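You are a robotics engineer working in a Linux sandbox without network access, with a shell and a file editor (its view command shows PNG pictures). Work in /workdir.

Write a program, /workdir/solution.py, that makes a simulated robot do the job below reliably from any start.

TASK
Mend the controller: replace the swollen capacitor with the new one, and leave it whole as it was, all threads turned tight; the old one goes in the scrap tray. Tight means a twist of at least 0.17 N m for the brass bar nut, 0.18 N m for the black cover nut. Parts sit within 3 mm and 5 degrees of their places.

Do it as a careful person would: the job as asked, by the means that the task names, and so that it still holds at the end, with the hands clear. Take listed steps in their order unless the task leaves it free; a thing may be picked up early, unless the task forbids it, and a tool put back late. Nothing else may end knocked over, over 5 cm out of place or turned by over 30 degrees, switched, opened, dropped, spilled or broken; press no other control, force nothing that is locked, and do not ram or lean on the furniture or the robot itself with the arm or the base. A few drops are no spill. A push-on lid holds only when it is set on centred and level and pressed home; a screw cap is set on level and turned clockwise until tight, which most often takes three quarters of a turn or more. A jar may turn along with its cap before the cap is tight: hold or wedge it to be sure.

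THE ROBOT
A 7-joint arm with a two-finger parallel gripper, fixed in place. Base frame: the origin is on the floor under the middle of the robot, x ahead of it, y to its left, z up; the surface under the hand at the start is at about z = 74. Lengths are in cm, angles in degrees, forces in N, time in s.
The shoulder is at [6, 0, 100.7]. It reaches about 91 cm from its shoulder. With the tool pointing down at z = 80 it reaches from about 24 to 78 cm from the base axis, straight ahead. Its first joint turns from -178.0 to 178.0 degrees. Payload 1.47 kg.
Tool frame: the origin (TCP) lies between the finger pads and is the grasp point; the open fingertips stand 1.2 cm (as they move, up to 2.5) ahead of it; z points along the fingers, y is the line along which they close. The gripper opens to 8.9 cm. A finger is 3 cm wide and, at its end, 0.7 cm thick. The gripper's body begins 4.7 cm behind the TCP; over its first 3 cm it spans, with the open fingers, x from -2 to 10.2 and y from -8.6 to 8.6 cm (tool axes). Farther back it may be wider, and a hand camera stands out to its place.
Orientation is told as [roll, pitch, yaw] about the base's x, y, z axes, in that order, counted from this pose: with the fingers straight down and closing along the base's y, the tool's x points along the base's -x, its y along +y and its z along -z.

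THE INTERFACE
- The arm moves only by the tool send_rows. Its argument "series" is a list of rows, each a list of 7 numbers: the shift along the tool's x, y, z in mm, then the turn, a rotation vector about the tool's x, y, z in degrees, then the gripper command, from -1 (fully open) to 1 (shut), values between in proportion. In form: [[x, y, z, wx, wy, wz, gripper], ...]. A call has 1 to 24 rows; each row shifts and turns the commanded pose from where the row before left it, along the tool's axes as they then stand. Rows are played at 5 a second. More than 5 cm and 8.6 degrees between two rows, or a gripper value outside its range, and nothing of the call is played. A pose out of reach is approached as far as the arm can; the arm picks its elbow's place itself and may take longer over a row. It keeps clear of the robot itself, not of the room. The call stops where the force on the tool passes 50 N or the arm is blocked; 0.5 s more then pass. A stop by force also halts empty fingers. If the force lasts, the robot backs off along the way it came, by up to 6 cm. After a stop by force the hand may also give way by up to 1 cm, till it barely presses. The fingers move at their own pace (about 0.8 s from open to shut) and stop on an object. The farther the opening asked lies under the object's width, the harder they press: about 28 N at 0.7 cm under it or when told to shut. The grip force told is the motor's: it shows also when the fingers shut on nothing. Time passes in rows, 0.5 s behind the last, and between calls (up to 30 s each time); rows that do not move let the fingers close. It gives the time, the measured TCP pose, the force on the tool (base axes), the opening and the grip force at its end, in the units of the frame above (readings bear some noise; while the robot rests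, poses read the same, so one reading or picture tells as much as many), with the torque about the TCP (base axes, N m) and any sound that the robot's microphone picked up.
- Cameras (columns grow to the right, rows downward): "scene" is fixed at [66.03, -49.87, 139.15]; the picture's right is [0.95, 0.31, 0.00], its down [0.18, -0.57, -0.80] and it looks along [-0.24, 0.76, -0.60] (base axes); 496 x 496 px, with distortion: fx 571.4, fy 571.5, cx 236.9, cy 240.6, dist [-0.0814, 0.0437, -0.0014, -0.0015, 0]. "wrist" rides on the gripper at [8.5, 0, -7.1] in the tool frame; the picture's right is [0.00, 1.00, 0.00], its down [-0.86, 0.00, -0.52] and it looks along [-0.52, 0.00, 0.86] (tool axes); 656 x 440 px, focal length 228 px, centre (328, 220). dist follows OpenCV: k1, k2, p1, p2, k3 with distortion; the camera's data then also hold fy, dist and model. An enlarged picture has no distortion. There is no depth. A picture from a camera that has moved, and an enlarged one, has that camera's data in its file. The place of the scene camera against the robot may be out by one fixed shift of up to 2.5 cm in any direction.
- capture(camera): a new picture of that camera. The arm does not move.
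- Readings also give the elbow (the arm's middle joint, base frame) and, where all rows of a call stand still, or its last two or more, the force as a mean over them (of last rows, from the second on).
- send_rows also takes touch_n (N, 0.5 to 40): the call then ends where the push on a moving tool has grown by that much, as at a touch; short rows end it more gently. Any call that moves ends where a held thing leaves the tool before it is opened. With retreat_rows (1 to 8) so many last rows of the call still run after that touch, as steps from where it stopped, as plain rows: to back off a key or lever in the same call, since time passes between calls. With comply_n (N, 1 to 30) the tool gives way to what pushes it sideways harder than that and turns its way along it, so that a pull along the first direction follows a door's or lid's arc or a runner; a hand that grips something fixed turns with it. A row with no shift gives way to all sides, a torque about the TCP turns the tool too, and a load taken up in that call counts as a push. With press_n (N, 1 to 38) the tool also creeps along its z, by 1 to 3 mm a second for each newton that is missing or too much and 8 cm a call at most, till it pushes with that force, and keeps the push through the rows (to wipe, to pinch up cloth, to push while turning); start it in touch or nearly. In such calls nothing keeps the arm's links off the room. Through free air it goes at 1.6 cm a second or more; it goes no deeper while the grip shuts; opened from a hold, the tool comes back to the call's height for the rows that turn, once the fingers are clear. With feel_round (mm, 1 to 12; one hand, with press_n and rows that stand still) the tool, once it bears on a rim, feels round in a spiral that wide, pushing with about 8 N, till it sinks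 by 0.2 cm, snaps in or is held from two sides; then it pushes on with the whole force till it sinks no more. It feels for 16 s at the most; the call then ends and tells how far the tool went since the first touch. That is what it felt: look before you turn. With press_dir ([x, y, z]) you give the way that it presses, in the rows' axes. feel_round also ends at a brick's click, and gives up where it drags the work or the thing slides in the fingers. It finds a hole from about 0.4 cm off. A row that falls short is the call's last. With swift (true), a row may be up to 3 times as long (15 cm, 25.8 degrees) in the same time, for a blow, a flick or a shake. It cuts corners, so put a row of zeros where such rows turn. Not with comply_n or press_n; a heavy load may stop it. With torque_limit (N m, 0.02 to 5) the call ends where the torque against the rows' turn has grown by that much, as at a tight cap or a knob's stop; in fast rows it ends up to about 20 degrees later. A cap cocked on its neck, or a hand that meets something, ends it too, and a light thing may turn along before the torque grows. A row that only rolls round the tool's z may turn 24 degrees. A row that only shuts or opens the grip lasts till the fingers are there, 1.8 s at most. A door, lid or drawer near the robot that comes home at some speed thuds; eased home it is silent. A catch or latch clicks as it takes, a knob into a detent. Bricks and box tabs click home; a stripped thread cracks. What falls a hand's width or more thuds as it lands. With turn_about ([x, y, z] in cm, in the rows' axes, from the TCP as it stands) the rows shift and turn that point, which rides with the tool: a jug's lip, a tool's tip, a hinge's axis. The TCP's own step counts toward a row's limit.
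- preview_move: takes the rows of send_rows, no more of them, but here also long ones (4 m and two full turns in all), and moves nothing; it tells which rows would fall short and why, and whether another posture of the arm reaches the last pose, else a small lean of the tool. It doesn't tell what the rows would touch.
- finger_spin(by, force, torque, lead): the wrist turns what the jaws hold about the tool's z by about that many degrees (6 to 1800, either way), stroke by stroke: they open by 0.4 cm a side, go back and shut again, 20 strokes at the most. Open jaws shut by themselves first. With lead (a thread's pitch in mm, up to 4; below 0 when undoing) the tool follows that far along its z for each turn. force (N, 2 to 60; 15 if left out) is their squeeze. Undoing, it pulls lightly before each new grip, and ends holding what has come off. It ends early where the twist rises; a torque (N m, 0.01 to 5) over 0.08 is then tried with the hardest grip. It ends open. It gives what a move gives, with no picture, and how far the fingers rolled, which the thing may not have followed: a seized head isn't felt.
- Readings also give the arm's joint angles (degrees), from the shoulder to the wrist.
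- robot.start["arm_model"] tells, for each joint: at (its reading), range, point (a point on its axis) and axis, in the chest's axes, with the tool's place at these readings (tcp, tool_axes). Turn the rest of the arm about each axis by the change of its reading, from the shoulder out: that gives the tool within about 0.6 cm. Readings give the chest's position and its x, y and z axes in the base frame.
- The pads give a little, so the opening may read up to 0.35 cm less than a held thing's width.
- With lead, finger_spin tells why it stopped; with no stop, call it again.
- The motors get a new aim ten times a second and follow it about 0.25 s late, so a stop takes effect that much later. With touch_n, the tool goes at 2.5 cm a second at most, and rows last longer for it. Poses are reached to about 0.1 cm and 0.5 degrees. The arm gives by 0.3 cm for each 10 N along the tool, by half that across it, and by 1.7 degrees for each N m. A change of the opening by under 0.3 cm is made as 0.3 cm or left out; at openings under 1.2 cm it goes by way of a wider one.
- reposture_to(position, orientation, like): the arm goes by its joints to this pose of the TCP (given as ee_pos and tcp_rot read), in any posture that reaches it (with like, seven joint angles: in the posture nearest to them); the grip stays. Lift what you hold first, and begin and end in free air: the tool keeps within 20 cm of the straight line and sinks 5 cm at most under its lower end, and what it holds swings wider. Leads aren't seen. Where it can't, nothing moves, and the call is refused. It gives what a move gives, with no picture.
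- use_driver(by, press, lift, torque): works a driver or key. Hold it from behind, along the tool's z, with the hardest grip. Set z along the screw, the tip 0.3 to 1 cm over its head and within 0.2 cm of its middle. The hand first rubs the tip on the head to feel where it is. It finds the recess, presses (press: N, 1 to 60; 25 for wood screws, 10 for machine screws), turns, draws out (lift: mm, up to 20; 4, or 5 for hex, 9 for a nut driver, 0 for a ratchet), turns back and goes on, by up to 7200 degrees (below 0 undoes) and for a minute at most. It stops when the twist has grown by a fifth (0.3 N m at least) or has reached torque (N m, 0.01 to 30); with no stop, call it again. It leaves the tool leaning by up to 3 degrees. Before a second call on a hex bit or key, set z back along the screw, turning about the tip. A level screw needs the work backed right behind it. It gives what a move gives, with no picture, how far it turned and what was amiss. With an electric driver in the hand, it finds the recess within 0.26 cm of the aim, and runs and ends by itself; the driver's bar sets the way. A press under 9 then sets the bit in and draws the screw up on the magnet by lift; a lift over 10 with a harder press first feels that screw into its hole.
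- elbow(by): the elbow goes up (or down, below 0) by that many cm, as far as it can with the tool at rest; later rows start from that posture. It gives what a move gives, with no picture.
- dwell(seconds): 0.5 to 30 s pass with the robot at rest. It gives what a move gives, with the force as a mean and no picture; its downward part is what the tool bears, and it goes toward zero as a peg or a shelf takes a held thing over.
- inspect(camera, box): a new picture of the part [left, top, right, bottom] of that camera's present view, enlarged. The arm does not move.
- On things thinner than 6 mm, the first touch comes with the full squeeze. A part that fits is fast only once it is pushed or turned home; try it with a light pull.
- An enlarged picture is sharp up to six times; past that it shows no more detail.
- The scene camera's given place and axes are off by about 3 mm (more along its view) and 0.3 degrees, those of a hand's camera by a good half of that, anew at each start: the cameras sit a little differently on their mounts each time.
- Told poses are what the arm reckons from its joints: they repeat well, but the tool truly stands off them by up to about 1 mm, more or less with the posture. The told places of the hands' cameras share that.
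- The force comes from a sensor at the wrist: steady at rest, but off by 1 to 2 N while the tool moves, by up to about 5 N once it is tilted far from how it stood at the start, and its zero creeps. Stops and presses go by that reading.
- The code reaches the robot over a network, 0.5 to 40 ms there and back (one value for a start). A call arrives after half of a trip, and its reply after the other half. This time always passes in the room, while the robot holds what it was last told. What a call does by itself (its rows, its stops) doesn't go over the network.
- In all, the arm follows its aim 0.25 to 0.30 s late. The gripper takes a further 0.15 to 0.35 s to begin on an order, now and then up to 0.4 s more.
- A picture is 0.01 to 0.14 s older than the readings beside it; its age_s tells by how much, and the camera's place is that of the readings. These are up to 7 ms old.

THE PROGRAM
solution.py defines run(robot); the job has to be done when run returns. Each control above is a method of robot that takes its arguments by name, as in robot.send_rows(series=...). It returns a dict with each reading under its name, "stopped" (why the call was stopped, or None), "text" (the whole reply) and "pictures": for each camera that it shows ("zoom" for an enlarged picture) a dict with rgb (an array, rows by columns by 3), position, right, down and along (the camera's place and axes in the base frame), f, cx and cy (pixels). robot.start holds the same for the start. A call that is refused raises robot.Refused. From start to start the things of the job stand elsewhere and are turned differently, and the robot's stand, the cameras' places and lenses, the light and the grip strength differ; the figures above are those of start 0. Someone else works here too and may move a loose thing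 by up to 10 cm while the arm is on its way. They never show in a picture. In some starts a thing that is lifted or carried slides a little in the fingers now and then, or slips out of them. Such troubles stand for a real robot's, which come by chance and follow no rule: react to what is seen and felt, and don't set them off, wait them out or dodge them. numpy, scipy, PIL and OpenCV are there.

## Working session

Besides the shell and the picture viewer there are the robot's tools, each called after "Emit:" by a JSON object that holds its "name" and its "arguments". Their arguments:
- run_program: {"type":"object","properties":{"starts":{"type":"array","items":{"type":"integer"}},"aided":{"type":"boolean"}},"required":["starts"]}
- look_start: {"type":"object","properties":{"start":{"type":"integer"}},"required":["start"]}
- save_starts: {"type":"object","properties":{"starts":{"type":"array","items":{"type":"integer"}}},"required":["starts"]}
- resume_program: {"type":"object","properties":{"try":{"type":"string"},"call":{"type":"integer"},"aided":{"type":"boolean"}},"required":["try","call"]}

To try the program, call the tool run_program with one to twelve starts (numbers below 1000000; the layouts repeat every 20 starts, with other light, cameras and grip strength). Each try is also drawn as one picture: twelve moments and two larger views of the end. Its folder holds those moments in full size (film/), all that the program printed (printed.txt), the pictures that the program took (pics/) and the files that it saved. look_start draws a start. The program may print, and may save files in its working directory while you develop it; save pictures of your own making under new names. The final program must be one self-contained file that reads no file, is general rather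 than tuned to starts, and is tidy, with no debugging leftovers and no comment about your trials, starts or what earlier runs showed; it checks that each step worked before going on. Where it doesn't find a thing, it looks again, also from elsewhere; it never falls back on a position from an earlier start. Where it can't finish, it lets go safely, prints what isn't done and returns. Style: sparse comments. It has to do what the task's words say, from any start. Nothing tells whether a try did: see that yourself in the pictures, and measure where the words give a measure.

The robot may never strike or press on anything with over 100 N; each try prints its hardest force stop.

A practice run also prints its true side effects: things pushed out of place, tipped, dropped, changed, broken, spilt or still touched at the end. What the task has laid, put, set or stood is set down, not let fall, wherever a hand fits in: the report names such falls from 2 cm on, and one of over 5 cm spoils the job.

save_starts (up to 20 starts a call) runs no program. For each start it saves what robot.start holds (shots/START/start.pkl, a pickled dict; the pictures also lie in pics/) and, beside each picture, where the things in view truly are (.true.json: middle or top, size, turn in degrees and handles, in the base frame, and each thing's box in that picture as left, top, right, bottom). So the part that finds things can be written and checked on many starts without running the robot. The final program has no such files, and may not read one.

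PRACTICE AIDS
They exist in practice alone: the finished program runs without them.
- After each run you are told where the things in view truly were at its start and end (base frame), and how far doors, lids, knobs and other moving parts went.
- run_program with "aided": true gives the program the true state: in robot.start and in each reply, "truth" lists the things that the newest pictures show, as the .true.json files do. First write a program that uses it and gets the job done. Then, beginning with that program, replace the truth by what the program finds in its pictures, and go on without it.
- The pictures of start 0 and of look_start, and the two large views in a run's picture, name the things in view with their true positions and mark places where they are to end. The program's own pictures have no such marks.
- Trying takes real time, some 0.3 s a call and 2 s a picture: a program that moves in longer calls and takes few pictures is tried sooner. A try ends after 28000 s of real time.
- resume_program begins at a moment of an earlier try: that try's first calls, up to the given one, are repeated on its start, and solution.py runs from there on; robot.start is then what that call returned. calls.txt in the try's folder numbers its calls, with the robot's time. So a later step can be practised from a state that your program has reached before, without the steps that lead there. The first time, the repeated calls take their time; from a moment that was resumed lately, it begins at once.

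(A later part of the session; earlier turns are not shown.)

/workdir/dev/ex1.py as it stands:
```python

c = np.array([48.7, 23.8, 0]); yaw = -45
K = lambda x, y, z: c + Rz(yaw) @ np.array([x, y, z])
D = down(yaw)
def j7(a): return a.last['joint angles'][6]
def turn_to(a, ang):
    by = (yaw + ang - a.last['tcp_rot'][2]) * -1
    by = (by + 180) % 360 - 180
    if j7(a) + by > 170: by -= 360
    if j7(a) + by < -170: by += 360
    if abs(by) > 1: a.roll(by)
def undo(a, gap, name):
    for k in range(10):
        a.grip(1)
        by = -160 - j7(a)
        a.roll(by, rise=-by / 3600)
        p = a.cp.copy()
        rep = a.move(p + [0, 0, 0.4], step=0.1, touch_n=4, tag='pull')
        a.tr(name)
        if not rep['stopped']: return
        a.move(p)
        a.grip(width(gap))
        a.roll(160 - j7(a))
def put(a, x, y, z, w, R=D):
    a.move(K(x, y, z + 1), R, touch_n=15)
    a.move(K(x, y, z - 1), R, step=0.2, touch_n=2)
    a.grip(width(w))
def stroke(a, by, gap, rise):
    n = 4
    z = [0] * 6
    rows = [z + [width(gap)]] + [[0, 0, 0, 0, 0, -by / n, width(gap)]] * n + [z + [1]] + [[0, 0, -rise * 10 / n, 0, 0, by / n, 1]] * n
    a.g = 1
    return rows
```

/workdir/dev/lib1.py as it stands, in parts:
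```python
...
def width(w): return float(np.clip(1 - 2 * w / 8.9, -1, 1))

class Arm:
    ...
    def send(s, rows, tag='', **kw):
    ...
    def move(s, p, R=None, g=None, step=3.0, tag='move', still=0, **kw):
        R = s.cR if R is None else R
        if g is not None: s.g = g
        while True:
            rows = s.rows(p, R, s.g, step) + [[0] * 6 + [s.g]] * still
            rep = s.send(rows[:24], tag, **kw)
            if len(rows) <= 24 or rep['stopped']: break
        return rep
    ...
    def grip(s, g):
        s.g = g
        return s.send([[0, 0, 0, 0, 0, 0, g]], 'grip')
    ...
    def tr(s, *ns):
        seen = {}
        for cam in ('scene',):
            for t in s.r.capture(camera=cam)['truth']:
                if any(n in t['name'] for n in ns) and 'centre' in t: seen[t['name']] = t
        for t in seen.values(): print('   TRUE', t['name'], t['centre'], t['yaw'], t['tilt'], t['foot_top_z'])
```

```bash
cd /workdir; cat runs/011_start0/printed.txt | tail -80; tail -30 runs/011_start0/calls.txt; cat shots/0/pics/000_scene.true.json
```

```text
move t 464.4 [29.64, 43.01, 92.1] [-0.1, -0.2, -45.3] err [0.3 1.2 1. ] [-0.2 -0.1 -0.3] F [0.3, 0.2, 0.1] T [-0.04, 0.04, 0.01] w 3.16 0.1 j7 -69.8 
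move t 467.0 [29.68, 42.97, 86.97] [-0.2, -0.1, -45.2] err [0.7 0.8 0.7] [-0.2  0.1 -0.2] F [0.2, 0.4, 0.1] T [-0.08, 0.03, 0.0] w 3.16 0.0 j7 -67.6 
grip t 468.3 [29.67, 42.95, 86.94] [-0.3, -0.1, -45.2] err [0.6 0.6 0.4] [-0.3  0.1 -0.2] F [-0.3, 0.06, 0.23] T [-0.28, -0.22, -0.17] w 1.4 28.2 j7 -67.6 
move t 470.5 [29.68, 42.96, 98.58] [-0.2, 0.0, -45.3] err [0.7 0.7 0.8] [-0.1  0.1 -0.3] F [0.0, 0.4, -2.7] T [-0.04, 0.05, -0.01] w 1.4 27.7 j7 -72.0 
move t 472.8 [47.3, 25.25, 98.61] [-0.2, 0.1, -45.2] err [0.1 0.4 1.1] [-0.1  0.2 -0.2] F [0.4, 0.4, -2.5] T [-0.03, 0.08, 0.0] w 1.4 27.6 j7 -102.8 
move t 476.7 [47.23, 25.18, 90.48] [-0.2, 0.1, -45.3] err [-0.6 -0.3 -0.2] [-0.1  0.2 -0.3] F [0.3, 0.5, -2.7] T [-0.04, 0.1, -0.01] w 1.4 27.7 j7 -101.6 
move t 481.0 [47.35, 25.17, 87.52] [-0.1, -0.1, -45.1] err [ 0.6 -0.4  0. ] [-0.1  0.  -0.1] F [0.8, 0.1, -2.3] T [-0.05, -0.04, 0.1] w 1.4 27.6 j7 -100.9 stopped in row 18: the force on the tool changed by as much 
grip t 482.4 [47.32, 25.25, 87.51] [-0.1, -0.1, -45.1] err [ 0.3  0.4 -0.1] [-0.1  0.  -0.1] F [0.27, 0.0, -0.38] T [-0.06, 0.01, 0.0] w 2.96 0.0 j7 -100.8 
move t 483.5 [47.28, 25.2, 92.03] [-0.1, -0.1, -45.1] err [-0.1 -0.1  0.3] [-0.1  0.  -0.1] F [0.4, 0.6, 0.0] T [-0.09, 0.06, 0.0] w 2.96 0.0 j7 -101.9 
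   TRUE controller cover [48.7, 23.8, 81.1] -45.0 0 [75.5, 86.7]
   TRUE black cover nut [25.3, 28.7, 75.9] -56.0 0 [74.9, 76.9]
   TRUE controller chassis [48.7, 23.8, 80.1] -45.0 0 [74.9, 85.3]
move t 486.4 [25.48, 28.95, 92.08] [-0.1, -0.1, -45.1] err [1.1 2.  0.8] [-0.1  0.  -0.1] F [0.5, 0.4, 0.0] T [-0.07, 0.06, 0.0] w 4.36 0.0 j7 -88.6 
move t 492.7 [25.44, 28.9, 77.84] [-0.1, -0.1, -45.2] err [0.7 1.5 0.4] [-0.1  0.  -0.2] F [0.2, 0.3, -0.1] T [-0.05, 0.03, 0.0] w 4.36 0.0 j7 -78.4 
grip t 494.0 [25.48, 28.97, 77.83] [-0.1, -0.1, -45.1] err [1.1 2.2 0.3] [-0.1  0.  -0.1] F [0.3, 0.44, 0.1] T [-0.08, 0.01, 0.0] w 3.12 28.1 j7 -78.3 
move t 495.7 [25.4, 28.91, 90.1] [-0.1, -0.1, -45.1] err [0.3 1.6 1. ] [-0.1  0.  -0.1] F [0.3, 0.4, -0.1] T [-0.07, 0.03, 0.0] w 3.12 28.2 j7 -88.0 
move t 499.1 [52.53, 19.99, 90.07] [-0.1, -0.1, -45.1] err [-0.6  0.8  0.7] [-0.1  0.  -0.1] F [0.2, 0.4, -0.3] T [-0.08, 0.03, 0.0] w 3.12 28.1 j7 -109.6 
roll t 500.0 [52.51, 20.0, 90.0] [-0.2, -0.1, -5.0] err [-0.8  0.9  0. ] [-0.2 -0.1 -0.4] F [0.4, 0.3, -0.2] T [-0.06, 0.04, 0.0] w 3.12 27.9 j7 -149.0 
move t 502.9 [52.56, 19.93, 88.03] [0.0, -0.1, -5.1] err [-0.3  0.2  0. ] [-0.  -0.1 -0.5] F [0.6, 0.1, 0.5] T [-0.05, 0.03, 0.0] w 3.12 27.8 j7 -148.6 stopped in row 12: the force on the tool changed by as much 
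   TRUE black cover nut [52.6, 19.9, 86.1] -19.0 0 [85.1, 87.1]
turn t 507.6 [52.6, 19.91, 87.95] [-0.2, 0.0, 61.0] err [ 0.1 -0.  -0.8] [-0.1 -0.2 -0.4] F [-0.9, -1.6, 4.6] T [-0.1, 0.03, 0.03] w 3.08 27.9 j7 139.7 
   TRUE black cover nut [52.6, 19.9, 86.0] 47.0 0 [85.0, 87.0]
grip t 509.2 [52.6, 19.9, 87.94] [-0.1, 0.0, 60.8] err [ 0.  -0.1 -0.1] [ 0.   0.1 -0.2] F [0.31, 0.45, 0.2] T [-0.09, 0.01, 0.01] w 4.0 0.0 j7 139.8 
roll t 512.4 [52.55, 19.98, 87.81] [0.1, 0.0, 1.3] err [-0.5  0.7 -1.4] [0.2 0.2 0.3] F [0.3, 0.4, -0.1] T [-0.07, 0.04, 0.0] w 4.0 0.0 j7 -153.8 
grip t 513.5 [52.57, 19.92, 87.81] [0.0, 0.0, 1.2] err [-0.3  0.1 -1.4] [0.1 0.2 0.2] F [0.11, -0.75, 0.28] T [-0.12, 0.04, 0.0] w 3.08 28.1 j7 -153.8 
roll t 518.4 [52.59, 19.91, 87.72] [0.0, 0.1, 60.7] err [-0.1  0.  -1.5] [ 0.   0.2 -0.3] F [0.7, -1.9, 2.9] T [-0.08, 0.03, 0.03] w 3.08 28.3 j7 140.5 
grip t 519.5 [52.55, 19.99, 87.61] [0.0, 0.1, 61.2] err [-0.5  0.8 -2.6] [0.  0.2 0.2] F [0.5, -0.28, 0.93] T [-0.06, 0.04, 0.0] w 4.0 0.1 j7 140.1 
roll t 522.8 [52.57, 19.97, 87.65] [0.0, -0.1, 1.4] err [-0.3  0.6 -2.2] [0.1 0.1 0.4] F [0.2, 0.4, 0.2] T [-0.07, 0.03, 0.01] w 4.0 0.1 j7 -154.0 
grip t 523.9 [52.54, 19.95, 87.68] [-0.1, -0.1, 0.9] err [-0.6  0.4 -1.9] [-0.   0.1 -0.1] F [0.05, -0.17, 0.32] T [-0.1, 0.03, -0.01] w 3.08 27.6 j7 -153.4 
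roll t 528.2 [52.55, 19.9, 87.57] [0.0, 0.0, 60.9] err [-0.5 -0.1 -2.1] [ 0.1  0.2 -0.1] F [0.4, -1.8, 3.0] T [-0.07, 0.02, 0.03] w 3.08 27.1 j7 140.0 
grip t 529.4 [52.59, 19.99, 87.47] [0.1, 0.1, 61.1] err [-0.1  0.8 -3.1] [0.1 0.3 0.1] F [0.27, -0.39, 1.14] T [-0.06, 0.01, 0.01] w 4.0 0.1 j7 139.8 
roll t 532.5 [52.57, 20.04, 87.42] [-0.1, 0.3, 1.3] err [-0.3  1.3 -3.6] [-0.   0.5  0.3] F [0.2, 0.5, 0.3] T [-0.06, 0.02, 0.0] w 4.0 0.1 j7 -153.8 
grip t 533.9 [52.58, 19.96, 87.56] [-0.1, 0.1, 1.2] err [-0.2  0.5 -2.2] [-0.   0.3  0.2] F [-0.06, -0.14, 0.61] T [-0.12, 0.02, 0.01] w 3.08 27.8 j7 -153.8 
roll t 538.6 [52.57, 19.92, 87.47] [-0.2, 0.1, 60.9] err [-0.3  0.1 -2.3] [-0.1  0.  -0.1] F [0.8, -1.4, 2.9] T [-0.07, 0.02, 0.03] w 3.08 27.9 j7 140.0 
grip t 539.8 [52.56, 20.02, 87.36] [-0.1, 0.1, 60.9] err [-0.4  1.1 -3.4] [-0.   0.1 -0.1] F [0.4, -0.22, 0.98] T [-0.05, 0.03, 0.01] w 4.0 0.0 j7 140.2 
roll t 542.9 [52.58, 19.97, 87.36] [0.1, -0.1, 1.2] err [-0.2  0.6 -3.4] [0.2 0.1 0.2] F [0.2, 0.4, 0.1] T [-0.07, 0.03, 0.0] w 4.0 0.0 j7 -153.8 
grip t 544.3 [52.58, 19.95, 87.37] [0.1, -0.1, 1.1] err [-0.2  0.4 -3.3] [0.2 0.1 0.1] F [0.26, 0.22, 0.23] T [-0.11, 0.02, 0.01] w 3.08 27.9 j7 -153.8 
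roll t 548.2 [52.61, 19.92, 87.28] [0.1, -0.1, 61.0] err [ 0.1  0.1 -3.4] [0.2 0.2 0. ] F [0.0, 0.4, 0.2] T [-0.05, 0.03, 0.02] w 3.08 28.2 j7 139.6 
grip t 549.4 [52.61, 19.92, 87.29] [0.1, -0.1, 61.0] err [ 0.1  0.1 -3.3] [0.2 0.2 0. ] F [0.14, 0.45, 0.2] T [-0.07, 0.02, 0.01] w 4.0 0.1 j7 139.6 
roll t 552.6 [52.51, 20.0, 87.26] [0.0, -0.1, 1.4] err [-0.9  0.9 -3.6] [0.1 0.1 0.4] F [0.2, 0.5, 0.2] T [-0.09, 0.04, 0.0] w 4.0 0.0 j7 -153.8 
grip t 554.0 [52.52, 19.95, 87.28] [-0.1, -0.1, 1.3] err [-0.8  0.4 -3.4] [-0.   0.1  0.3] F [0.26, -0.22, 0.42] T [-0.11, 0.04, -0.01] w 3.08 28.3 j7 -153.8 
roll t 559.5 [52.55, 19.91, 87.22] [-0.1, 0.0, 60.9] err [-0.5  0.  -3.1] [ 0.   0.1 -0.1] F [0.7, -2.1, 2.9] T [-0.06, 0.06, 0.03] w 3.08 27.8 j7 139.8 
grip t 560.7 [52.55, 19.99, 87.12] [-0.1, 0.0, 61.1] err [-0.5  0.8 -4.1] [0.  0.1 0.1] F [0.45, -0.5, 1.09] T [-0.07, 0.04, 0.0] w 4.0 0.0 j7 139.7 
roll t 564.0 [52.51, 20.01, 87.12] [0.0, 0.0, 1.1] err [-0.9  1.  -4.1] [0.1 0.2 0.1] F [0.3, 0.4, 0.2] T [-0.05, 0.05, 0.0] w 4.0 0.1 j7 -153.4 
grip t 565.3 [52.52, 19.95, 87.13] [-0.1, 0.0, 1.0] err [-0.8  0.4 -4. ] [-0.   0.2 -0. ] F [0.23, -0.43, 0.33] T [-0.11, 0.03, -0.01] w 3.08 28.1 j7 -153.4 
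roll t 570.9 [52.56, 19.9, 87.04] [-0.1, 0.1, 61.0] err [-0.4 -0.1 -4.1] [-0.   0.1 -0. ] F [0.0, -2.3, 2.1] T [-0.07, 0.08, 0.02] w 3.08 27.8 j7 139.8 
grip t 571.8 [52.53, 20.0, 86.92] [-0.1, 0.1, 61.0] err [-0.7  0.9 -5.3] [-0.   0.1 -0. ] F [0.25, -0.43, 0.71] T [-0.05, 0.04, 0.0] w 4.0 0.0 j7 139.9 
roll t 575.0 [52.57, 19.98, 86.94] [-0.1, -0.2, 1.3] err [-0.3  0.7 -5.1] [ 0.  -0.   0.3] F [0.6, 0.3, 0.2] T [-0.05, 0.09, 0.0] w 4.0 0.0 j7 -153.4 
grip t 576.3 [52.58, 19.94, 87.0] [0.0, -0.2, 1.2] err [-0.2  0.3 -4.5] [ 0.1 -0.   0.2] F [0.23, -0.08, 0.83] T [-0.03, 0.07, 0.0] w 3.08 27.8 j7 -153.4 
roll t 577.3 [52.58, 19.95, 87.0] [-0.1, -0.1, -14.8] err [0. 0. 0.] [0. 0. 0.] F [0.7, 0.1, 0.7] T [-0.08, 0.08, 0.02] w 3.08 27.3 j7 -137.8 stopped in row 3: the torque grew by the amount asked; the c
time_s: 577.3
ee_pos: [52.58, 19.95, 87.0]
tcp_rot: [-0.1, -0.1, -14.8]
force: [0.7, 0.1, 0.7]
ft_torque: [-0.08, 0.08, 0.02]
grip_width: 3.08
finger_force: 27.3
joint angles: [5.9, 14.2, 18.3, 116.8, -5.9, 49.8, -137.8]
elbow: [17.8, 2.88, 127.89]
joints allow a turn about the tool's z of: [320.0, -40.0]
chest position: [0.0, 0.01, 100.7]
chest axes: [[1.0, 0.0, 0.0], [0.0, 1.0, 0.0], [0.0, 0.0, 1.0]]
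stopped in row 3: the torque grew by the amount asked; the commanded pose is now the measured one
dwell t 578.3 [52.58, 19.95, 87.0] [-0.1, -0.1, -14.8] err [0. 0. 0.] [0. 0. 0.] F [0.61, 0.33, 0.53] T [-0.09, 0.05, 0.03] w 3.08 28.2 j7 -137.8 
nudge t 579.4 [52.58, 19.95, 87.0] [-0.1, -0.1, -16.3] err [0. 0. 0.] [-0.  0. -0.] F [0.43, 0.46, 0.15] T [-0.08, 0.03, 0.01] w 3.08 27.9 j7 -136.3 
nudge t 580.6 [52.58, 19.95, 87.0] [-0.1, -0.1, -17.8] err [0. 0. 0.] [-0.  0. -0.] F [0.18, 0.39, 0.21] T [-0.06, 0.01, 0.02] w 3.08 28.8 j7 -134.9 
nudge t 581.7 [52.58, 19.95, 87.0] [-0.1, -0.1, -19.2] err [0. 0. 0.] [-0.   0.   0.1] F [0.16, 0.41, 0.17] T [-0.06, 0.0, 0.01] w 3.08 28.3 j7 -133.5 
nudge t 582.9 [52.58, 19.95, 87.0] [-0.1, -0.1, -20.9] err [0. 0. 0.] [-0.   0.  -0.1] F [0.12, 0.43, 0.2] T [-0.06, 0.01, 0.01] w 3.08 28.0 j7 -131.8 
nudge t 584.0 [52.58, 19.95, 87.0] [-0.1, -0.1, -22.1] err [0. 0. 0.] [-0.   0.   0.2] F [0.2, 0.41, 0.19] T [-0.05, 0.02, 0.02] w 3.08 27.7 j7 -130.7 
nudge t 585.2 [52.58, 19.95, 87.0] [-0.1, -0.1, -23.6] err [0. 0. 0.] [-0.   0.   0.2] F [0.22, 0.53, 0.19] T [-0.07, 0.04, 0.01] w 3.08 27.9 j7 -129.2 
nudge t 586.3 [52.58, 19.95, 87.0] [-0.1, -0.1, -25.2] err [0. 0. 0.] [-0.   0.   0.1] F [0.22, 0.46, 0.19] T [-0.05, 0.02, 0.02] w 3.08 27.9 j7 -127.6 
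nudge t 587.5 [52.58, 19.95, 87.0] [-0.1, -0.1, -26.9] err [0. 0. 0.] [-0.   0.  -0.1] F [0.14, 0.42, 0.22] T [-0.06, 0.02, 0.01] w 3.08 27.5 j7 -126.0 
nudge t 588.6 [52.58, 19.95, 87.0] [-0.1, -0.1, -28.0] err [0. 0. 0.] [-0.   0.   0.3] F [0.27, 0.36, 0.18] T [-0.07, 0.04, 0.03] w 3.08 27.5 j7 -124.9 
nudge t 589.8 [52.58, 19.95, 87.0] [-0.1, -0.1, -29.7] err [0. 0. 0.] [-0.   0.   0.1] F [0.34, 0.35, 0.15] T [-0.05, 0.05, 0.01] w 3.08 28.4 j7 -123.2 
nudge t 590.9 [52.58, 19.95, 87.0] [-0.1, -0.1, -31.2] err [0. 0. 0.] [-0.   0.   0.1] F [0.4, 0.2, 0.27] T [-0.05, 0.04, 0.02] w 3.08 27.7 j7 -121.8 
nudge t 592.0 [52.58, 19.95, 87.0] [-0.1, -0.1, -32.6] err [0. 0. 0.] [-0.   0.   0.2] F [0.24, 0.29, 0.21] T [-0.04, 0.02, 0.01] w 3.08 27.7 j7 -120.4 
   TRUE black cover nut [52.6, 19.9, 85.5] 11.0 0 [84.5, 86.5]
   TRUE controller chassis [48.7, 23.8, 80.1] -45.0 0 [74.9, 85.3]
grip t 593.2 [52.58, 19.95, 87.0] [-0.1, -0.1, -32.7] err [0. 0. 0.] [-0.   0.   0.1] F [0.22, 0.34, 0.24] T [-0.05, 0.03, 0.0] w 4.4 0.0 j7 -120.4 
move t 594.6 [52.58, 19.97, 96.93] [0.0, -0.1, -32.7] err [ 0.   0.2 -0.7] [ 0.1 -0.   0.1] F [0.3, 0.2, -0.1] T [-0.03, 0.03, 0.01] w 4.36 0.1 j7 -122.3 
280 544.3 s send_rows
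281 548.2 s send_rows
282 549.4 s send_rows
283 552.6 s send_rows
284 554.0 s send_rows
285 559.5 s send_rows
286 560.7 s send_rows
287 564.0 s send_rows
288 565.3 s send_rows
289 570.9 s send_rows
290 571.8 s send_rows
291 575.0 s send_rows
292 576.3 s send_rows
293 577.3 s send_rows
294 578.3 s dwell
295 579.4 s send_rows
296 580.6 s send_rows
297 581.7 s send_rows
298 582.9 s send_rows
299 584.0 s send_rows
300 585.2 s send_rows
301 586.3 s send_rows
302 587.5 s send_rows
303 588.6 s send_rows
304 589.8 s send_rows
305 590.9 s send_rows
306 592.0 s send_rows
307 592.1 s capture
308 593.2 s send_rows
309 594.6 s send_rows
{"time_s": 0.0, "things": [{"name": "new capacitor", "centre": [68.2, 10.6, 77.5], "size": [4.5, 4.4, 10.2], "yaw": 45.0, "tilt": 90, "foot_top_z": [75.3, 79.7], "box": [352, 305, 418, 371]}, {"name": "controller cover", "centre": [48.7, 23.8, 81.1], "size": [22.0, 16.0, 11.2], "yaw": -45.0, "tilt": 0, "foot_top_z": [75.5, 86.7], "handles": [[47.2, 25.3, 85.7]], "box": [206, 182, 361, 324]}, {"name": "black cover nut", "centre": [52.6, 19.9, 85.5], "size": [3.2, 3.2, 2.0], "yaw": -45.0, "tilt": 0, "foot_top_z": [84.5, 86.5], "box": [287, 227, 309, 247]}, {"name": "scrap tray", "top": [58.6, -0.9, 75.3], "size": [15.4, 9.4], "yaw": -45.0}, {"name": "blue kit board", "centre": [45.8, 22.4, 76.0], "size": [72.0, 29.0, 4.0], "yaw": -45.0, "tilt": 0, "foot_top_z": [74.0, 78.0], "box": [113, 162, 478, 486]}, {"name": "controller chassis", "centre": [48.7, 23.8, 80.1], "size": [23.2, 17.2, 10.4], "yaw": -45.0, "tilt": 0, "foot_top_z": [74.9, 85.3], "box": [203, 244, 359, 331]}]}
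```

```bash
cd /workdir; head -50 runs/011_start0/printed.txt | cut -c1-220; cat runs/011_start0/calls.txt | sed -n '205,250p' | tr '\n' ';'
```

```text
stroke t 381.0 [43.14, 21.3, 84.38] [-0.1, 0.1, -177.1] err [-0.3 -0.1  0.2] [ 0.1 -0.1 -0.1] F [0.3, 0.7, -0.1] T [-0.09, 0.04, 0.0] w 2.48 28.0 j7 27.6 
stroke t 385.1 [43.14, 21.3, 84.37] [-0.1, 0.1, -177.2] err [-0.3 -0.1  0.4] [ 0.1 -0.1 -0.2] F [-0.3, 0.3, 2.7] T [-0.1, 0.07, 0.03] w 2.48 27.9 j7 27.8 
stroke t 389.0 [43.11, 21.3, 84.19] [-0.1, 0.0, -177.2] err [-0.6 -0.1 -1.2] [ 0.1  0.  -0.2] F [-2.3, -0.3, 0.7] T [-0.04, 0.02, 0.02] w 2.48 28.0 j7 27.8 
stroke t 392.7 [43.16, 21.31, 84.22] [-0.1, 0.0, -177.1] err [-0.1  0.  -0.7] [ 0.1  0.  -0.1] F [0.5, 0.3, 0.0] T [-0.05, 0.04, 0.02] w 2.44 28.0 j7 27.7 
stroke t 396.7 [43.15, 21.3, 84.2] [-0.1, 0.0, -177.2] err [-0.2 -0.1 -0.6] [ 0.1  0.  -0.2] F [-0.2, 0.1, 2.6] T [-0.08, 0.08, 0.02] w 2.44 27.8 j7 27.8 
stroke t 400.6 [43.15, 21.31, 84.14] [-0.1, 0.0, -177.1] err [-0.2  0.  -1. ] [ 0.1  0.  -0.1] F [0.4, 0.3, 0.1] T [-0.06, 0.04, 0.01] w 2.48 28.1 j7 27.8 
stroke t 404.8 [43.12, 21.3, 84.14] [-0.1, 0.0, -177.1] err [-0.5 -0.1 -0.8] [ 0.1  0.  -0.1] F [-0.2, 0.1, 2.6] T [-0.08, 0.07, 0.02] w 2.48 28.1 j7 27.8 
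stroke t 408.5 [43.11, 21.32, 84.07] [-0.1, 0.0, -177.2] err [-0.6  0.1 -1.2] [ 0.1  0.  -0.2] F [0.3, 0.6, -0.1] T [-0.08, 0.03, 0.03] w 2.48 28.0 j7 27.9 
stroke t 412.3 [43.15, 21.32, 84.04] [0.0, 0.0, -177.1] err [-0.2  0.1 -1.3] [ 0.   0.  -0.1] F [0.5, 0.1, -0.1] T [-0.05, 0.03, 0.01] w 2.44 27.9 j7 27.9 
stroke t 416.6 [43.14, 21.32, 84.03] [0.0, 0.0, -177.4] err [-0.3  0.1 -1.2] [ 0.   0.  -0.4] F [-0.2, -0.1, 2.6] T [-0.08, 0.06, 0.02] w 2.4 28.3 j7 28.2 
stroke t 421.0 [43.13, 21.32, 83.96] [0.0, 0.0, -177.0] err [-0.4  0.1 -1.6] [0. 0. 0.] F [0.2, 0.4, 0.1] T [-0.06, 0.03, 0.02] w 2.48 28.3 j7 27.8 
stroke t 424.7 [43.11, 21.32, 83.94] [0.0, 0.0, -177.2] err [-0.6  0.1 -1.6] [ 0.   0.  -0.2] F [-0.2, -0.2, 2.8] T [-0.04, 0.08, 0.02] w 2.48 28.1 j7 28.0 
stroke t 428.7 [43.12, 21.33, 83.86] [0.0, -0.1, -177.0] err [-0.5  0.2 -2.2] [-0.   0.1 -0. ] F [0.3, 0.5, 0.1] T [-0.05, 0.02, 0.01] w 2.48 28.2 j7 27.8 
stroke t 432.2 [43.12, 21.33, 83.83] [0.0, -0.1, -177.2] err [-0.5  0.2 -2.2] [-0.   0.1 -0.2] F [0.3, 0.5, 0.1] T [-0.05, 0.03, 0.01] w 2.48 28.4 j7 28.0 
stroke t 436.6 [43.12, 21.31, 83.76] [0.0, 0.0, -177.2] err [-0.5  0.  -2.7] [ 0.   0.  -0.2] F [0.2, 0.4, 0.1] T [-0.06, 0.01, 0.02] w 2.4 27.9 j7 28.2 
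stroke t 440.3 [43.12, 21.31, 83.76] [0.1, 0.0, -176.9] err [-0.5  0.  -2.5] [-0.1 -0.   0.1] F [0.4, 0.4, 0.2] T [-0.06, 0.05, -0.01] w 2.44 27.6 j7 27.9 
stroke t 444.0 [43.14, 21.3, 83.66] [0.1, 0.0, -123.2] err [0. 0. 0.] [0. 0. 0.] F [0.3, 0.3, 0.0] T [-0.02, 0.04, 0.01] w 2.48 27.9 j7 -25.5 stopped in row 9: the torque grew by the amount asked; the c
time_s: 444.0
ee_pos: [43.14, 21.3, 83.66]
tcp_rot: [0.1, 0.0, -123.2]
force: [0.3, 0.3, 0.0]
ft_torque: [-0.02, 0.04, 0.01]
grip_width: 2.48
finger_force: 27.9
joint angles: [14.0, 4.0, 15.9, 136.0, -1.8, 40.1, -25.5]
elbow: [12.5, 3.11, 129.59]
joints allow a turn about the tool's z of: [200.0, -150.0]
chest position: [0.0, 0.01, 100.7]
chest axes: [[1.0, 0.0, 0.0], [0.0, 1.0, 0.0], [0.0, 0.0, 1.0]]
stopped in row 9: the torque grew by the amount asked; the commanded pose is now the measured one
   TRUE brass bar nut [43.1, 21.3, 81.9] -7.0 0 [81.0, 82.7]
   TRUE controller chassis [48.7, 23.8, 80.1] -45.0 0 [74.9, 85.3]
dwell t 445.0 [43.14, 21.3, 83.66] [0.1, 0.0, -123.3] err [0. 0. 0.] [ 0.   0.  -0.1] F [0.29, 0.19, 0.06] T [-0.03, 0.03, 0.01] w 2.48 28.6 j7 -25.4 
nudge t 446.2 [43.14, 21.3, 83.66] [0.1, 0.0, -124.8] err [0. 0. 0.] [-0.   0.  -0.1] F [0.39, 0.21, -0.04] T [-0.04, 0.05, 0.02] w 2.48 28.0 j7 -24.0 
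nudge t 447.3 [43.14, 21.3, 83.66] [0.1, 0.0, -126.3] err [0. 0. 0.] [-0.   0.  -0.1] F [0.45, 0.47, 0.02] T [-0.08, 0.04, 0.01] w 2.48 28.1 j7 -22.5 
nudge t 448.5 [43.14, 21.3, 83.66] [0.1, 0.0, -127.9] err [0. 0. 0.] [-0.   0.  -0.2] F [0.36, 0.42, 0.0] T [-0.06, 0.03, 0.01] w 2.48 28.2 j7 -20.8 
nudge t 449.6 [43.14, 21.3, 83.66] [0.1, 0.0, -129.6] err [0. 0. 0.] [-0.   0.  -0.4] F [0.38, 0.47, 0.02] T [-0.07, 0.03, 0.01] w 2.48 28.3 j7 -19.2 
nudge t 450.8 [43.14, 21.3, 83.66] [0.1, 0.0, -131.0] err [0. 0. 0.] [-0.   0.  -0.3] F [0.34, 0.3, 0.05] T [-0.06, 0.03, 0.0] w 2.48 28.3 j7 -17.8 
nudge t 451.9 [43.14, 21.3, 83.66] [0.1, 0.0, -132.5] err [0. 0. 0.] [-0.   0.  -0.3] F [0.27, 0.4, 0.1] T [-0.05, 0.01, 0.0] w 2.48 27.5 j7 -16.3 
nudge t 453.1 [43.14, 21.3, 83.66] [0.1, 0.0, -134.0] err [0. 0. 0.] [-0.   0.  -0.3] F [0.26, 0.37, -0.08] T [-0.05, 0.03, 0.01] w 2.48 27.8 j7 -14.8 
nudge t 454.2 [43.14, 21.3, 83.66] [0.1, 0.0, -135.4] err [0. 0. 0.] [-0.   0.  -0.2] F [0.31, 0.48, -0.05] T [-0.06, 0.02, 0.01] w 2.48 27.9 j7 -13.4 
nudge t 455.4 [43.14, 21.3, 83.66] [0.1, 0.0, -137.1] err [0. 0. 0.] [-0.   0.  -0.4] F [0.3, 0.44, 0.09] T [-0.06, 0.02, 0.01] w 2.48 28.3 j7 -11.7 
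nudge t 456.5 [43.14, 21.3, 83.66] [0.1, 0.0, -138.3] err [0. 0. 0.] [-0.   0.  -0.1] F [0.41, 0.4, 0.07] T [-0.06, 0.05, 0.01] w 2.48 27.3 j7 -10.5 
nudge t 457.6 [43.14, 21.3, 83.66] [0.1, 0.0, -139.8] err [0. 0. 0.] [-0.   0.  -0.1] F [0.35, 0.52, 0.1] T [-0.07, 0.05, 0.01] w 2.48 28.3 j7 -9.0 
nudge t 458.8 [43.14, 21.3, 83.66] [0.1, 0.0, -141.4] err [0. 0. 0.] [-0.   0.  -0.2] F [0.23, 0.46, 0.04] T [-0.07, 0.02, 0.02] w 2.48 28.0 j7 -7.4 
time_s: 458.8
ee_pos: [43.14, 21.3, 83.66]
tcp_rot: [0.1, 0.0, -141.4]
force: [0.2, 0.5, 0.1]
mean force: [0.23, 0.46, 0.04]
205 375.3 s send_rows;206 375.3 s capture;207 376.9 s send_rows;208 381.0 s send_rows;209 385.1 s send_rows;210 389.0 s send_rows;211 392.7 s send_rows;212 396.7 s send_rows;213 400.6 s send_rows;214 404.8 s send_rows;215 408.5 s send_rows;216 412.3 s send_rows;217 416.6 s send_rows;218 421.0 s send_rows;219 424.7 s send_rows;220 428.7 s send_rows;221 432.2 s send_rows;222 436.6 s send_rows;223 440.3 s send_rows;224 444.0 s send_rows;225 444.0 s capture;226 445.0 s dwell;227 446.2 s send_rows;228 447.3 s send_rows;229 448.5 s send_rows;230 449.6 s send_rows;231 450.8 s send_rows;232 451.9 s send_rows;233 453.1 s send_rows;234 454.2 s send_rows;235 455.4 s send_rows;236 456.5 s send_rows;237 457.6 s send_rows;238 458.8 s send_rows;239 458.8 s capture;240 460.0 s send_rows;241 461.3 s send_rows;242 464.4 s send_rows;243 467.0 s send_rows;244 468.3 s send_rows;245 470.5 s send_rows;246 472.8 s send_rows;247 472.9 s capture;248 472.9 s capture;249 476.7 s send_rows;250 476.7 s capture;
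```

View /workdir/start0/pics/000_scene.png

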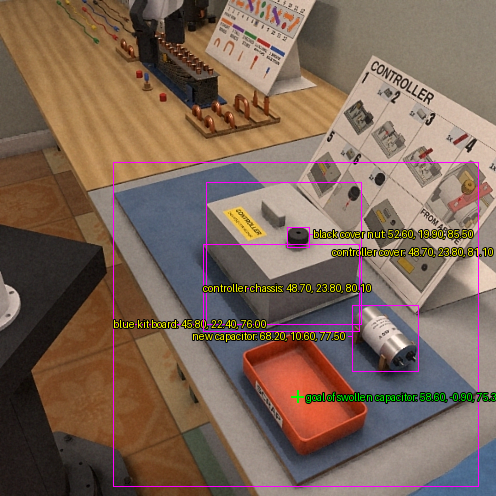

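```bash
cd /workdir; cat dev/lib1.py dev/ex1.py > solution.py; cat >> solution.py <<'EOF'
def run(robot):
    a = Arm(robot)
    z = [0] * 6
    for k in range(50):
        rep = a.send([[0, 0, 0, 0, 0, 5, 1]] + [z + [1]] * 1, 'nudge')
        if abs(rep['ft_torque'][2]) > 0.07: break
    a.tr('black', 'chassis')
    for k in range(60):
        rep = a.send([[0, 0, 0, 0, 0, 2, 1]] + [z + [1]] * 1, 'fine')
        if abs(rep['ft_torque'][2]) > 0.9: break
        if k % 10 == 0: a.tr('black', 'chassis')
    print(rep['text'])
    a.tr('black', 'chassis')
    a.grip(width(4.4))
    a.move(a.cp + [0, 0, 10])
EOF
```

```text
(no output)
```

Emit:
{"name": "resume_program", "arguments": {"try": "011_start0", "call": 306, "aided": true}}

```text
start 0: the program ran to its end; ended at 655 s after 74 calls; force stops 0; side effects: none; picture: runs/012_start0/film.png
truly, at the start (base frame, cm): new capacitor middle [68.2, 10.6, 77.5], turned 45.0 degrees; controller cover middle [48.7, 23.8, 81.1], turned -45.0 degrees; black cover nut middle [52.6, 19.9, 85.5], turned -45.0 degrees; scrap tray top [58.6, -0.9, 75.3], turned -45.0 degrees; blue kit board middle [45.8, 22.4, 76.0], turned -45.0 degrees; controller chassis middle [48.7, 23.8, 80.1], turned -45.0 degrees
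truly, at the end (base frame, cm): controller cover middle [48.7, 23.9, 81.1], turned -45.0 degrees; black cover nut middle [52.6, 19.9, 85.5], turned -103.0 degrees; swollen capacitor middle [58.8, -1.1, 77.6], turned 45.0 degrees; scrap tray top [58.6, -0.9, 75.3], turned -45.0 degrees; controller chassis middle [48.7, 23.8, 80.1], turned -45.0 degrees; blue kit board middle [45.9, 22.4, 76.0], turned -45.0 degrees; controller leaflet middle [66.1, 43.1, 87.3], turned -50.0 degrees; scrap tray middle [58.6, -0.9, 76.6], turned -45.0 degrees
 0.0, -152.1] err [ 0.3  0.1 -0.2] [0.1 0.  0.5] F [1.0, 0.8, 0.1] T [-0.38, -0.04, 0.26] w 3.16 27.3 j7 -3.9 
fine t 644.2 [52.63, 19.97, 87.0] [0.0, 0.0, -154.1] err [ 0.4  0.1 -0.2] [0.1 0.  0.5] F [0.8, 0.4, 0.3] T [-0.32, -0.05, 0.32] w 3.16 28.0 j7 -1.9 
   TRUE black cover nut [52.6, 19.9, 85.5] -100.0 0 [84.5, 86.5]
   TRUE controller chassis [48.7, 23.8, 80.1] -45.0 0 [74.9, 85.3]
fine t 645.2 [52.63, 19.97, 87.0] [0.0, 0.0, -156.3] err [ 0.4  0.1 -0.2] [0.1 0.  0.3] F [0.5, 0.4, 0.2] T [0.0, 0.09, 0.45] w 3.16 28.1 j7 0.2 
fine t 646.1 [52.63, 19.97, 87.0] [0.0, 0.0, -158.0] err [ 0.4  0.1 -0.2] [0.1 0.  0.6] F [1.0, -0.6, 0.1] T [-0.1, 0.02, 0.21] w 3.16 28.2 j7 1.9 
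fine t 647.1 [52.63, 19.97, 87.0] [0.0, 0.0, -160.3] err [ 0.4  0.1 -0.2] [0.1 0.  0.3] F [0.7, -0.1, 0.0] T [-0.17, -0.05, 0.16] w 3.16 27.9 j7 4.1 
fine t 648.0 [52.63, 19.96, 87.0] [0.0, 0.0, -162.1] err [ 0.4  0.  -0.2] [0.1 0.  0.5] F [1.0, -0.1, 0.1] T [0.14, 0.2, 0.31] w 3.16 28.1 j7 5.9 
fine t 649.0 [52.63, 19.96, 87.0] [0.0, 0.0, -164.3] err [ 0.4  0.  -0.2] [0.1 0.  0.3] F [0.6, -0.1, 0.1] T [0.14, 0.18, 0.23] w 3.16 28.3 j7 8.1 
fine t 649.9 [52.62, 19.96, 87.0] [0.0, 0.0, -166.3] err [ 0.3  0.  -0.2] [0.1 0.  0.3] F [0.3, 0.1, 0.2] T [0.13, 0.17, 0.25] w 3.16 28.5 j7 10.0 
fine t 650.8 [52.62, 19.96, 87.0] [0.0, 0.0, -168.2] err [ 0.3  0.  -0.2] [0.1 0.  0.4] F [0.0, 0.7, 0.2] T [-0.22, 0.02, 0.29] w 3.16 27.9 j7 11.9 
fine t 651.8 [52.63, 19.96, 87.0] [0.0, 0.0, -170.5] err [ 0.4  0.  -0.2] [0.1 0.  0.1] F [0.6, 0.2, 0.2] T [-0.09, 0.06, 0.29] w 3.16 28.4 j7 14.1 
fine t 652.7 [52.62, 19.96, 87.0] [0.0, 0.0, -172.3] err [ 0.3  0.  -0.2] [0.1 0.  0.3] F [0.4, -0.1, 0.0] T [-0.18, 0.02, 0.07] w 3.12 27.5 j7 15.9 
time_s: 652.7
ee_pos: [52.62, 19.96, 87.0]
tcp_rot: [0.0, 0.0, -172.3]
force: [0.4, -0.1, 0.0]
ft_torque: [-0.18, 0.02, 0.07]
grip_width: 3.12
finger_force: 27.5
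joint angles: [21.4, 13.6, 1.9, 116.8, -0.5, 49.7, 15.9]
elbow: [17.12, 4.49, 127.9]
joints allow a turn about the tool's z of: [160.0, -200.0]
chest position: [0.0, 0.01, 100.7]
chest axes: [[1.0, 0.0, 0.0], [0.0, 1.0, 0.0], [0.0, 0.0, 1.0]]
   TRUE controller chassis [48.7, 23.8, 80.1] -45.0 0 [74.9, 85.3]
grip t 653.9 [52.62, 19.95, 87.0] [0.0, 0.0, -172.8] err [ 0.3 -0.1 -0.2] [ 0.1  0.  -0.2] F [0.5, 0.32, 0.04] T [-0.06, 0.08, 0.0] w 4.4 0.0 j7 16.4 
move t 655.2 [52.57, 19.9, 97.0] [0.0, 0.0, -172.8] err [-0.2 -0.6 -0.2] [ 0.1  0.  -0.2] F [0.4, 0.6, -0.2] T [-0.09, 0.04, 0.0] w 4.4 0.1 j7 16.1
```

```bash
cd /workdir; cat runs/012_start0/printed.txt | sed -e 's/\[52[^]]*\]//; s/err \[[^]]*\]//' | cut -c1-170
```

```text
nudge t 593.0  [-0.1, -0.1, -37.8]  [-0.   0.  -0.2] F [0.3, 0.3, 0.2] T [-0.06, 0.03, 0.04] w 3.08 27.7 j7 -115.3 
nudge t 593.9  [-0.1, 0.0, -42.6]  [ 0.1  0.1 -0. ] F [0.2, 0.6, 0.1] T [-0.08, 0.04, 0.04] w 3.08 27.4 j7 -110.7 
nudge t 594.9  [-0.1, 0.0, -47.9]  [ 0.1  0.1 -0.3] F [0.4, 0.2, 0.2] T [-0.04, 0.04, 0.03] w 3.08 28.1 j7 -105.6 
nudge t 595.8  [-0.1, 0.0, -52.6]  [ 0.1  0.1 -0. ] F [-2.2, -0.8, 2.7] T [-0.28, -0.05, 0.12] w 3.08 28.5 j7 -101.0 
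   TRUE black cover nut  -9.0 0 [84.5, 86.5]
   TRUE controller chassis [48.7, 23.8, 80.1] -45.0 0 [74.9, 85.3]
fine t 596.8  [-0.1, 0.0, -54.7]  [ 0.1  0.1 -0.1] F [-2.1, -1.3, 1.7] T [0.03, -0.29, -0.07] w 3.08 28.0 j7 -98.9 
   TRUE black cover nut  -11.0 0 [84.5, 86.5]
   TRUE controller chassis [48.7, 23.8, 80.1] -45.0 0 [74.9, 85.3]
fine t 597.8  [0.0, 0.0, -56.8]  [ 0.1  0.  -0.2] F [1.4, 1.3, -0.1] T [-0.33, 0.27, 0.08] w 3.08 28.2 j7 -96.9 
fine t 598.7  [0.0, 0.0, -58.9]  [ 0.1  0.  -0.3] F [1.2, 1.5, 0.2] T [0.17, -0.11, 0.04] w 3.08 28.0 j7 -94.8 
fine t 599.7  [0.0, 0.0, -60.7]  [ 0.1  0.  -0.1] F [1.4, 1.5, 0.6] T [-0.32, 0.38, 0.1] w 3.08 27.8 j7 -93.1 
fine t 600.6  [0.0, 0.0, -62.9]  [ 0.1  0.  -0.3] F [3.4, 2.7, 0.1] T [-0.27, 0.23, 0.13] w 3.08 28.1 j7 -91.0 
fine t 601.6  [0.0, 0.0, -64.6]  [0.1 0.  0. ] F [0.3, 0.6, 0.1] T [0.24, -0.33, 0.03] w 3.08 27.8 j7 -89.2 
fine t 602.5  [0.0, 0.0, -66.6]  [0.1 0.  0. ] F [3.3, 2.1, 0.3] T [-0.34, 0.24, 0.09] w 3.08 28.1 j7 -87.4 
fine t 603.5  [0.0, 0.0, -68.6]  [0.1 0.  0. ] F [3.5, 1.9, 0.2] T [-0.33, 0.2, 0.1] w 3.08 27.6 j7 -85.4 
fine t 604.4  [-0.1, 0.0, -70.6]  [ 0.1  0.1 -0. ] F [-2.8, -1.7, 3.3] T [0.18, 0.06, 0.02] w 3.08 28.0 j7 -83.4 
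fine t 605.4  [-0.1, 0.0, -72.6]  [ 0.1  0.1 -0. ] F [-1.5, 0.2, 0.3] T [0.2, -0.41, 0.12] w 3.08 28.5 j7 -81.5 
fine t 606.3  [-0.1, 0.0, -74.5]  [0.1 0.1 0.1] F [-2.1, -0.1, 0.8] T [0.23, -0.41, 0.14] w 3.08 27.8 j7 -79.6 
   TRUE black cover nut  -30.0 0 [84.5, 86.5]
   TRUE controller chassis [48.7, 23.8, 80.1] -45.0 0 [74.9, 85.3]
fine t 607.3  [-0.1, 0.0, -76.5]  [0.1 0.1 0.1] F [-1.2, -0.4, 2.8] T [-0.08, 0.41, 0.06] w 3.08 27.9 j7 -77.7 
fine t 608.2  [-0.1, 0.0, -78.4]  [0.1 0.1 0.2] F [3.1, 1.1, 0.2] T [-0.24, 0.42, 0.16] w 3.08 28.1 j7 -75.8 
fine t 609.2  [-0.1, 0.0, -80.4]  [0.1 0.1 0.2] F [-0.9, 0.6, -0.1] T [0.08, -0.46, 0.2] w 3.08 28.4 j7 -73.9 
fine t 610.1  [-0.1, 0.0, -82.4]  [0.1 0.1 0.2] F [-2.1, -0.9, 2.7] T [-0.14, -0.02, 0.22] w 3.08 28.0 j7 -72.0 
fine t 611.1  [-0.1, 0.0, -84.5]  [0.1 0.1 0.1] F [3.1, 1.1, 0.1] T [0.05, 0.16, 0.14] w 3.08 28.4 j7 -69.9 
fine t 612.0  [-0.1, 0.0, -86.3]  [0.1 0.1 0.3] F [-2.1, -0.7, 2.7] T [-0.24, 0.01, 0.22] w 3.08 28.0 j7 -68.2 
fine t 613.0  [-0.1, 0.1, -88.5]  [0.2 0.1 0.1] F [3.3, 1.0, 0.1] T [-0.03, 0.24, 0.09] w 3.08 27.6 j7 -66.0 
fine t 613.9  [-0.1, 0.1, -90.3]  [0.2 0.1 0.3] F [-2.3, -0.8, 2.2] T [-0.03, -0.14, 0.24] w 3.08 28.6 j7 -64.3 
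fine t 614.8  [-0.1, 0.1, -92.3]  [0.2 0.1 0.3] F [1.7, 1.2, 0.1] T [-0.1, -0.32, 0.09] w 3.08 28.0 j7 -62.4 
fine t 615.8  [-0.1, 0.0, -94.5]  [0.1 0.1 0.1] F [2.6, 1.3, 0.1] T [-0.28, 0.12, 0.08] w 3.08 28.0 j7 -60.2 
   TRUE black cover nut  -49.0 0 [84.5, 86.5]
   TRUE controller chassis [48.7, 23.8, 80.1] -45.0 0 [74.9, 85.3]
fine t 616.7  [-0.1, 0.0, -96.3]  [0.1 0.1 0.3] F [2.4, 1.2, 0.1] T [-0.27, 0.13, 0.02] w 3.08 28.2 j7 -58.5 
fine t 617.7  [0.0, 0.0, -98.4]  [0.1 0.  0.2] F [-1.6, -0.6, 2.4] T [0.17, 0.18, 0.33] w 3.08 27.9 j7 -56.3 
fine t 618.6  [-0.1, 0.0, -100.2]  [0.2 0.1 0.4] F [-0.4, 0.6, 0.1] T [0.0, -0.24, 0.33] w 3.08 28.0 j7 -54.5 
fine t 619.6  [0.0, 0.0, -102.2]  [0.1 0.  0.4] F [1.9, -0.1, 0.0] T [-0.18, 0.33, 0.09] w 3.08 28.2 j7 -52.5 
fine t 620.5  [0.0, -0.1, -104.3]  [0.  0.1 0.3] F [-0.6, -0.9, 1.9] T [0.18, 0.37, 0.25] w 3.08 27.7 j7 -50.5 
fine t 621.5  [0.0, 0.0, -106.3]  [0.1 0.  0.3] F [-0.5, 0.4, 0.3] T [-0.04, -0.32, 0.36] w 3.08 28.1 j7 -48.6 
fine t 622.4  [0.0, -0.1, -108.4]  [0.  0.1 0.2] F [0.2, -0.1, 0.4] T [0.25, 0.16, 0.29] w 3.08 27.7 j7 -46.5 
fine t 623.4  [0.0, 0.0, -110.2]  [0.1 0.  0.4] F [0.7, -0.1, 0.2] T [-0.14, 0.18, 0.09] w 3.08 27.8 j7 -44.7 
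fine t 624.3  [0.0, 0.0, -112.4]  [0.1 0.  0.2] F [0.6, -0.3, 0.4] T [0.02, 0.21, 0.07] w 3.08 27.9 j7 -42.6 
fine t 625.2  [0.0, 0.0, -114.2]  [0.1 0.  0.4] F [-0.1, 0.2, 0.4] T [0.2, 0.17, 0.39] w 3.08 28.0 j7 -40.8 
   TRUE black cover nut  -67.0 0 [84.5, 86.5]
   TRUE controller chassis [48.7, 23.8, 80.1] -45.0 0 [74.9, 85.3]
fine t 626.2  [0.0, 0.0, -116.2]  [0.1 0.  0.4] F [0.7, -0.2, 0.1] T [0.27, 0.25, 0.27] w 3.08 27.5 j7 -38.9 
fine t 627.1  [0.0, -0.1, -118.4]  [0.1 0.1 0.2] F [0.3, -0.3, 0.5] T [0.27, 0.19, 0.31] w 3.08 27.7 j7 -36.7 
fine t 628.1  [0.0, -0.1, -120.3]  [0.1 0.1 0.3] F [0.6, -0.3, 0.1] T [0.25, 0.16, 0.37] w 3.08 27.6 j7 -34.9 
fine t 629.0  [0.0, -0.1, -122.4]  [0.1 0.1 0.2] F [0.3, -0.4, 0.6] T [0.28, 0.26, 0.39] w 3.12 27.9 j7 -32.8 
fine t 630.0  [0.0, -0.1, -124.1]  [0.1 0.1 0.5] F [1.1, -0.9, 0.2] T [0.26, 0.28, 0.21] w 3.12 27.7 j7 -31.2 
fine t 630.9  [0.0, -0.1, -126.1]  [0.1 0.1 0.5] F [-0.1, 1.3, 0.1] T [-0.32, -0.13, 0.36] w 3.12 28.0 j7 -29.2 
fine t 631.9  [0.0, -0.1, -128.3]  [0.1 0.1 0.3] F [0.1, 0.7, 0.3] T [0.09, 0.17, 0.51] w 3.12 27.4 j7 -27.0 
fine t 632.8  [0.0, -0.1, -130.3]  [0.1 0.1 0.3] F [0.9, -0.4, 0.1] T [0.02, 0.17, 0.22] w 3.12 28.4 j7 -25.0 
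fine t 633.8  [0.0, -0.1, -132.1]  [0.1 0.1 0.5] F [0.9, 0.0, 0.1] T [-0.29, -0.01, 0.18] w 3.12 27.7 j7 -23.3 
fine t 634.7  [0.0, -0.1, -134.2]  [0.1 0.1 0.4] F [0.2, 0.4, 0.7] T [0.16, 0.18, 0.54] w 3.12 28.0 j7 -21.2 
   TRUE black cover nut  -86.0 0 [84.5, 86.5]
   TRUE controller chassis [48.7, 23.8, 80.1] -45.0 0 [74.9, 85.3]
fine t 635.7  [0.0, -0.1, -136.2]  [0.1 0.1 0.4] F [0.0, 0.0, 0.2] T [0.23, 0.15, 0.56] w 3.12 27.9 j7 -19.3 
fine t 636.6  [0.0, -0.1, -138.2]  [0.1 0.1 0.4] F [0.3, 0.8, 0.1] T [-0.36, -0.08, 0.45] w 3.12 27.9 j7 -17.3 
fine t 637.6  [0.0, -0.1, -140.2]  [0.1 0.1 0.4] F [0.8, -0.4, 0.1] T [-0.23, 0.03, 0.13] w 3.12 28.1 j7 -15.4 
fine t 638.5  [0.0, -0.1, -142.3]  [0.1 0.1 0.3] F [1.0, -0.5, -0.1] T [-0.15, 0.06, 0.16] w 3.12 28.2 j7 -13.4 
fine t 639.5  [0.0, -0.1, -144.3]  [0.1 0.1 0.3] F [0.5, 0.3, 0.2] T [0.21, 0.17, 0.58] w 3.12 27.9 j7 -11.5 
fine t 640.4  [0.0, -0.1, -146.0]  [0.1 0.1 0.6] F [0.2, 1.3, -0.1] T [-0.39, -0.07, 0.5] w 3.12 27.9 j7 -9.8 
fine t 641.4  [0.0, -0.1, -148.1]  [0.1 0.1 0.5] F [0.9, -0.6, 0.1] T [0.37, 0.22, 0.38] w 3.12 28.1 j7 -7.8 
fine t 642.3  [0.0, -0.1, -150.0]  [0.1 0.1 0.6] F [1.2, 0.2, 0.1] T [-0.15, 0.02, 0.22] w 3.12 27.7 j7 -5.9 
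fine t 643.3  [0.0, 0.0, -152.1]  [0.1 0.  0.5] F [1.0, 0.8, 0.1] T [-0.38, -0.04, 0.26] w 3.16 27.3 j7 -3.9 
fine t 644.2  [0.0, 0.0, -154.1]  [0.1 0.  0.5] F [0.8, 0.4, 0.3] T [-0.32, -0.05, 0.32] w 3.16 28.0 j7 -1.9 
   TRUE black cover nut  -100.0 0 [84.5, 86.5]
   TRUE controller chassis [48.7, 23.8, 80.1] -45.0 0 [74.9, 85.3]
fine t 645.2  [0.0, 0.0, -156.3]  [0.1 0.  0.3] F [0.5, 0.4, 0.2] T [0.0, 0.09, 0.45] w 3.16 28.1 j7 0.2 
fine t 646.1  [0.0, 0.0, -158.0]  [0.1 0.  0.6] F [1.0, -0.6, 0.1] T [-0.1, 0.02, 0.21] w 3.16 28.2 j7 1.9 
fine t 647.1  [0.0, 0.0, -160.3]  [0.1 0.  0.3] F [0.7, -0.1, 0.0] T [-0.17, -0.05, 0.16] w 3.16 27.9 j7 4.1 
fine t 648.0  [0.0, 0.0, -162.1]  [0.1 0.  0.5] F [1.0, -0.1, 0.1] T [0.14, 0.2, 0.31] w 3.16 28.1 j7 5.9 
fine t 649.0  [0.0, 0.0, -164.3]  [0.1 0.  0.3] F [0.6, -0.1, 0.1] T [0.14, 0.18, 0.23] w 3.16 28.3 j7 8.1 
fine t 649.9  [0.0, 0.0, -166.3]  [0.1 0.  0.3] F [0.3, 0.1, 0.2] T [0.13, 0.17, 0.25] w 3.16 28.5 j7 10.0 
fine t 650.8  [0.0, 0.0, -168.2]  [0.1 0.  0.4] F [0.0, 0.7, 0.2] T [-0.22, 0.02, 0.29] w 3.16 27.9 j7 11.9 
fine t 651.8  [0.0, 0.0, -170.5]  [0.1 0.  0.1] F [0.6, 0.2, 0.2] T [-0.09, 0.06, 0.29] w 3.16 28.4 j7 14.1 
fine t 652.7  [0.0, 0.0, -172.3]  [0.1 0.  0.3] F [0.4, -0.1, 0.0] T [-0.18, 0.02, 0.07] w 3.12 27.5 j7 15.9 
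time_s: 652.7
ee_pos: 
tcp_rot: [0.0, 0.0, -172.3]
force: [0.4, -0.1, 0.0]
ft_torque: [-0.18, 0.02, 0.07]
grip_width: 3.12
finger_force: 27.5
joint angles: [21.4, 13.6, 1.9, 116.8, -0.5, 49.7, 15.9]
elbow: [17.12, 4.49, 127.9]
joints allow a turn about the tool's z of: [160.0, -200.0]
chest position: [0.0, 0.01, 100.7]
chest axes: [[1.0, 0.0, 0.0], [0.0, 1.0, 0.0], [0.0, 0.0, 1.0]]
   TRUE controller chassis [48.7, 23.8, 80.1] -45.0 0 [74.9, 85.3]
grip t 653.9  [0.0, 0.0, -172.8]  [ 0.1  0.  -0.2] F [0.5, 0.32, 0.04] T [-0.06, 0.08, 0.0] w 4.4 0.0 j7 16.4 
move t 655.2  [0.0, 0.0, -172.8]  [ 0.1  0.  -0.2] F [0.4, 0.6, -0.2] T [-0.09, 0.04, 0.0] w 4.4 0.1 j7 16.1 
```

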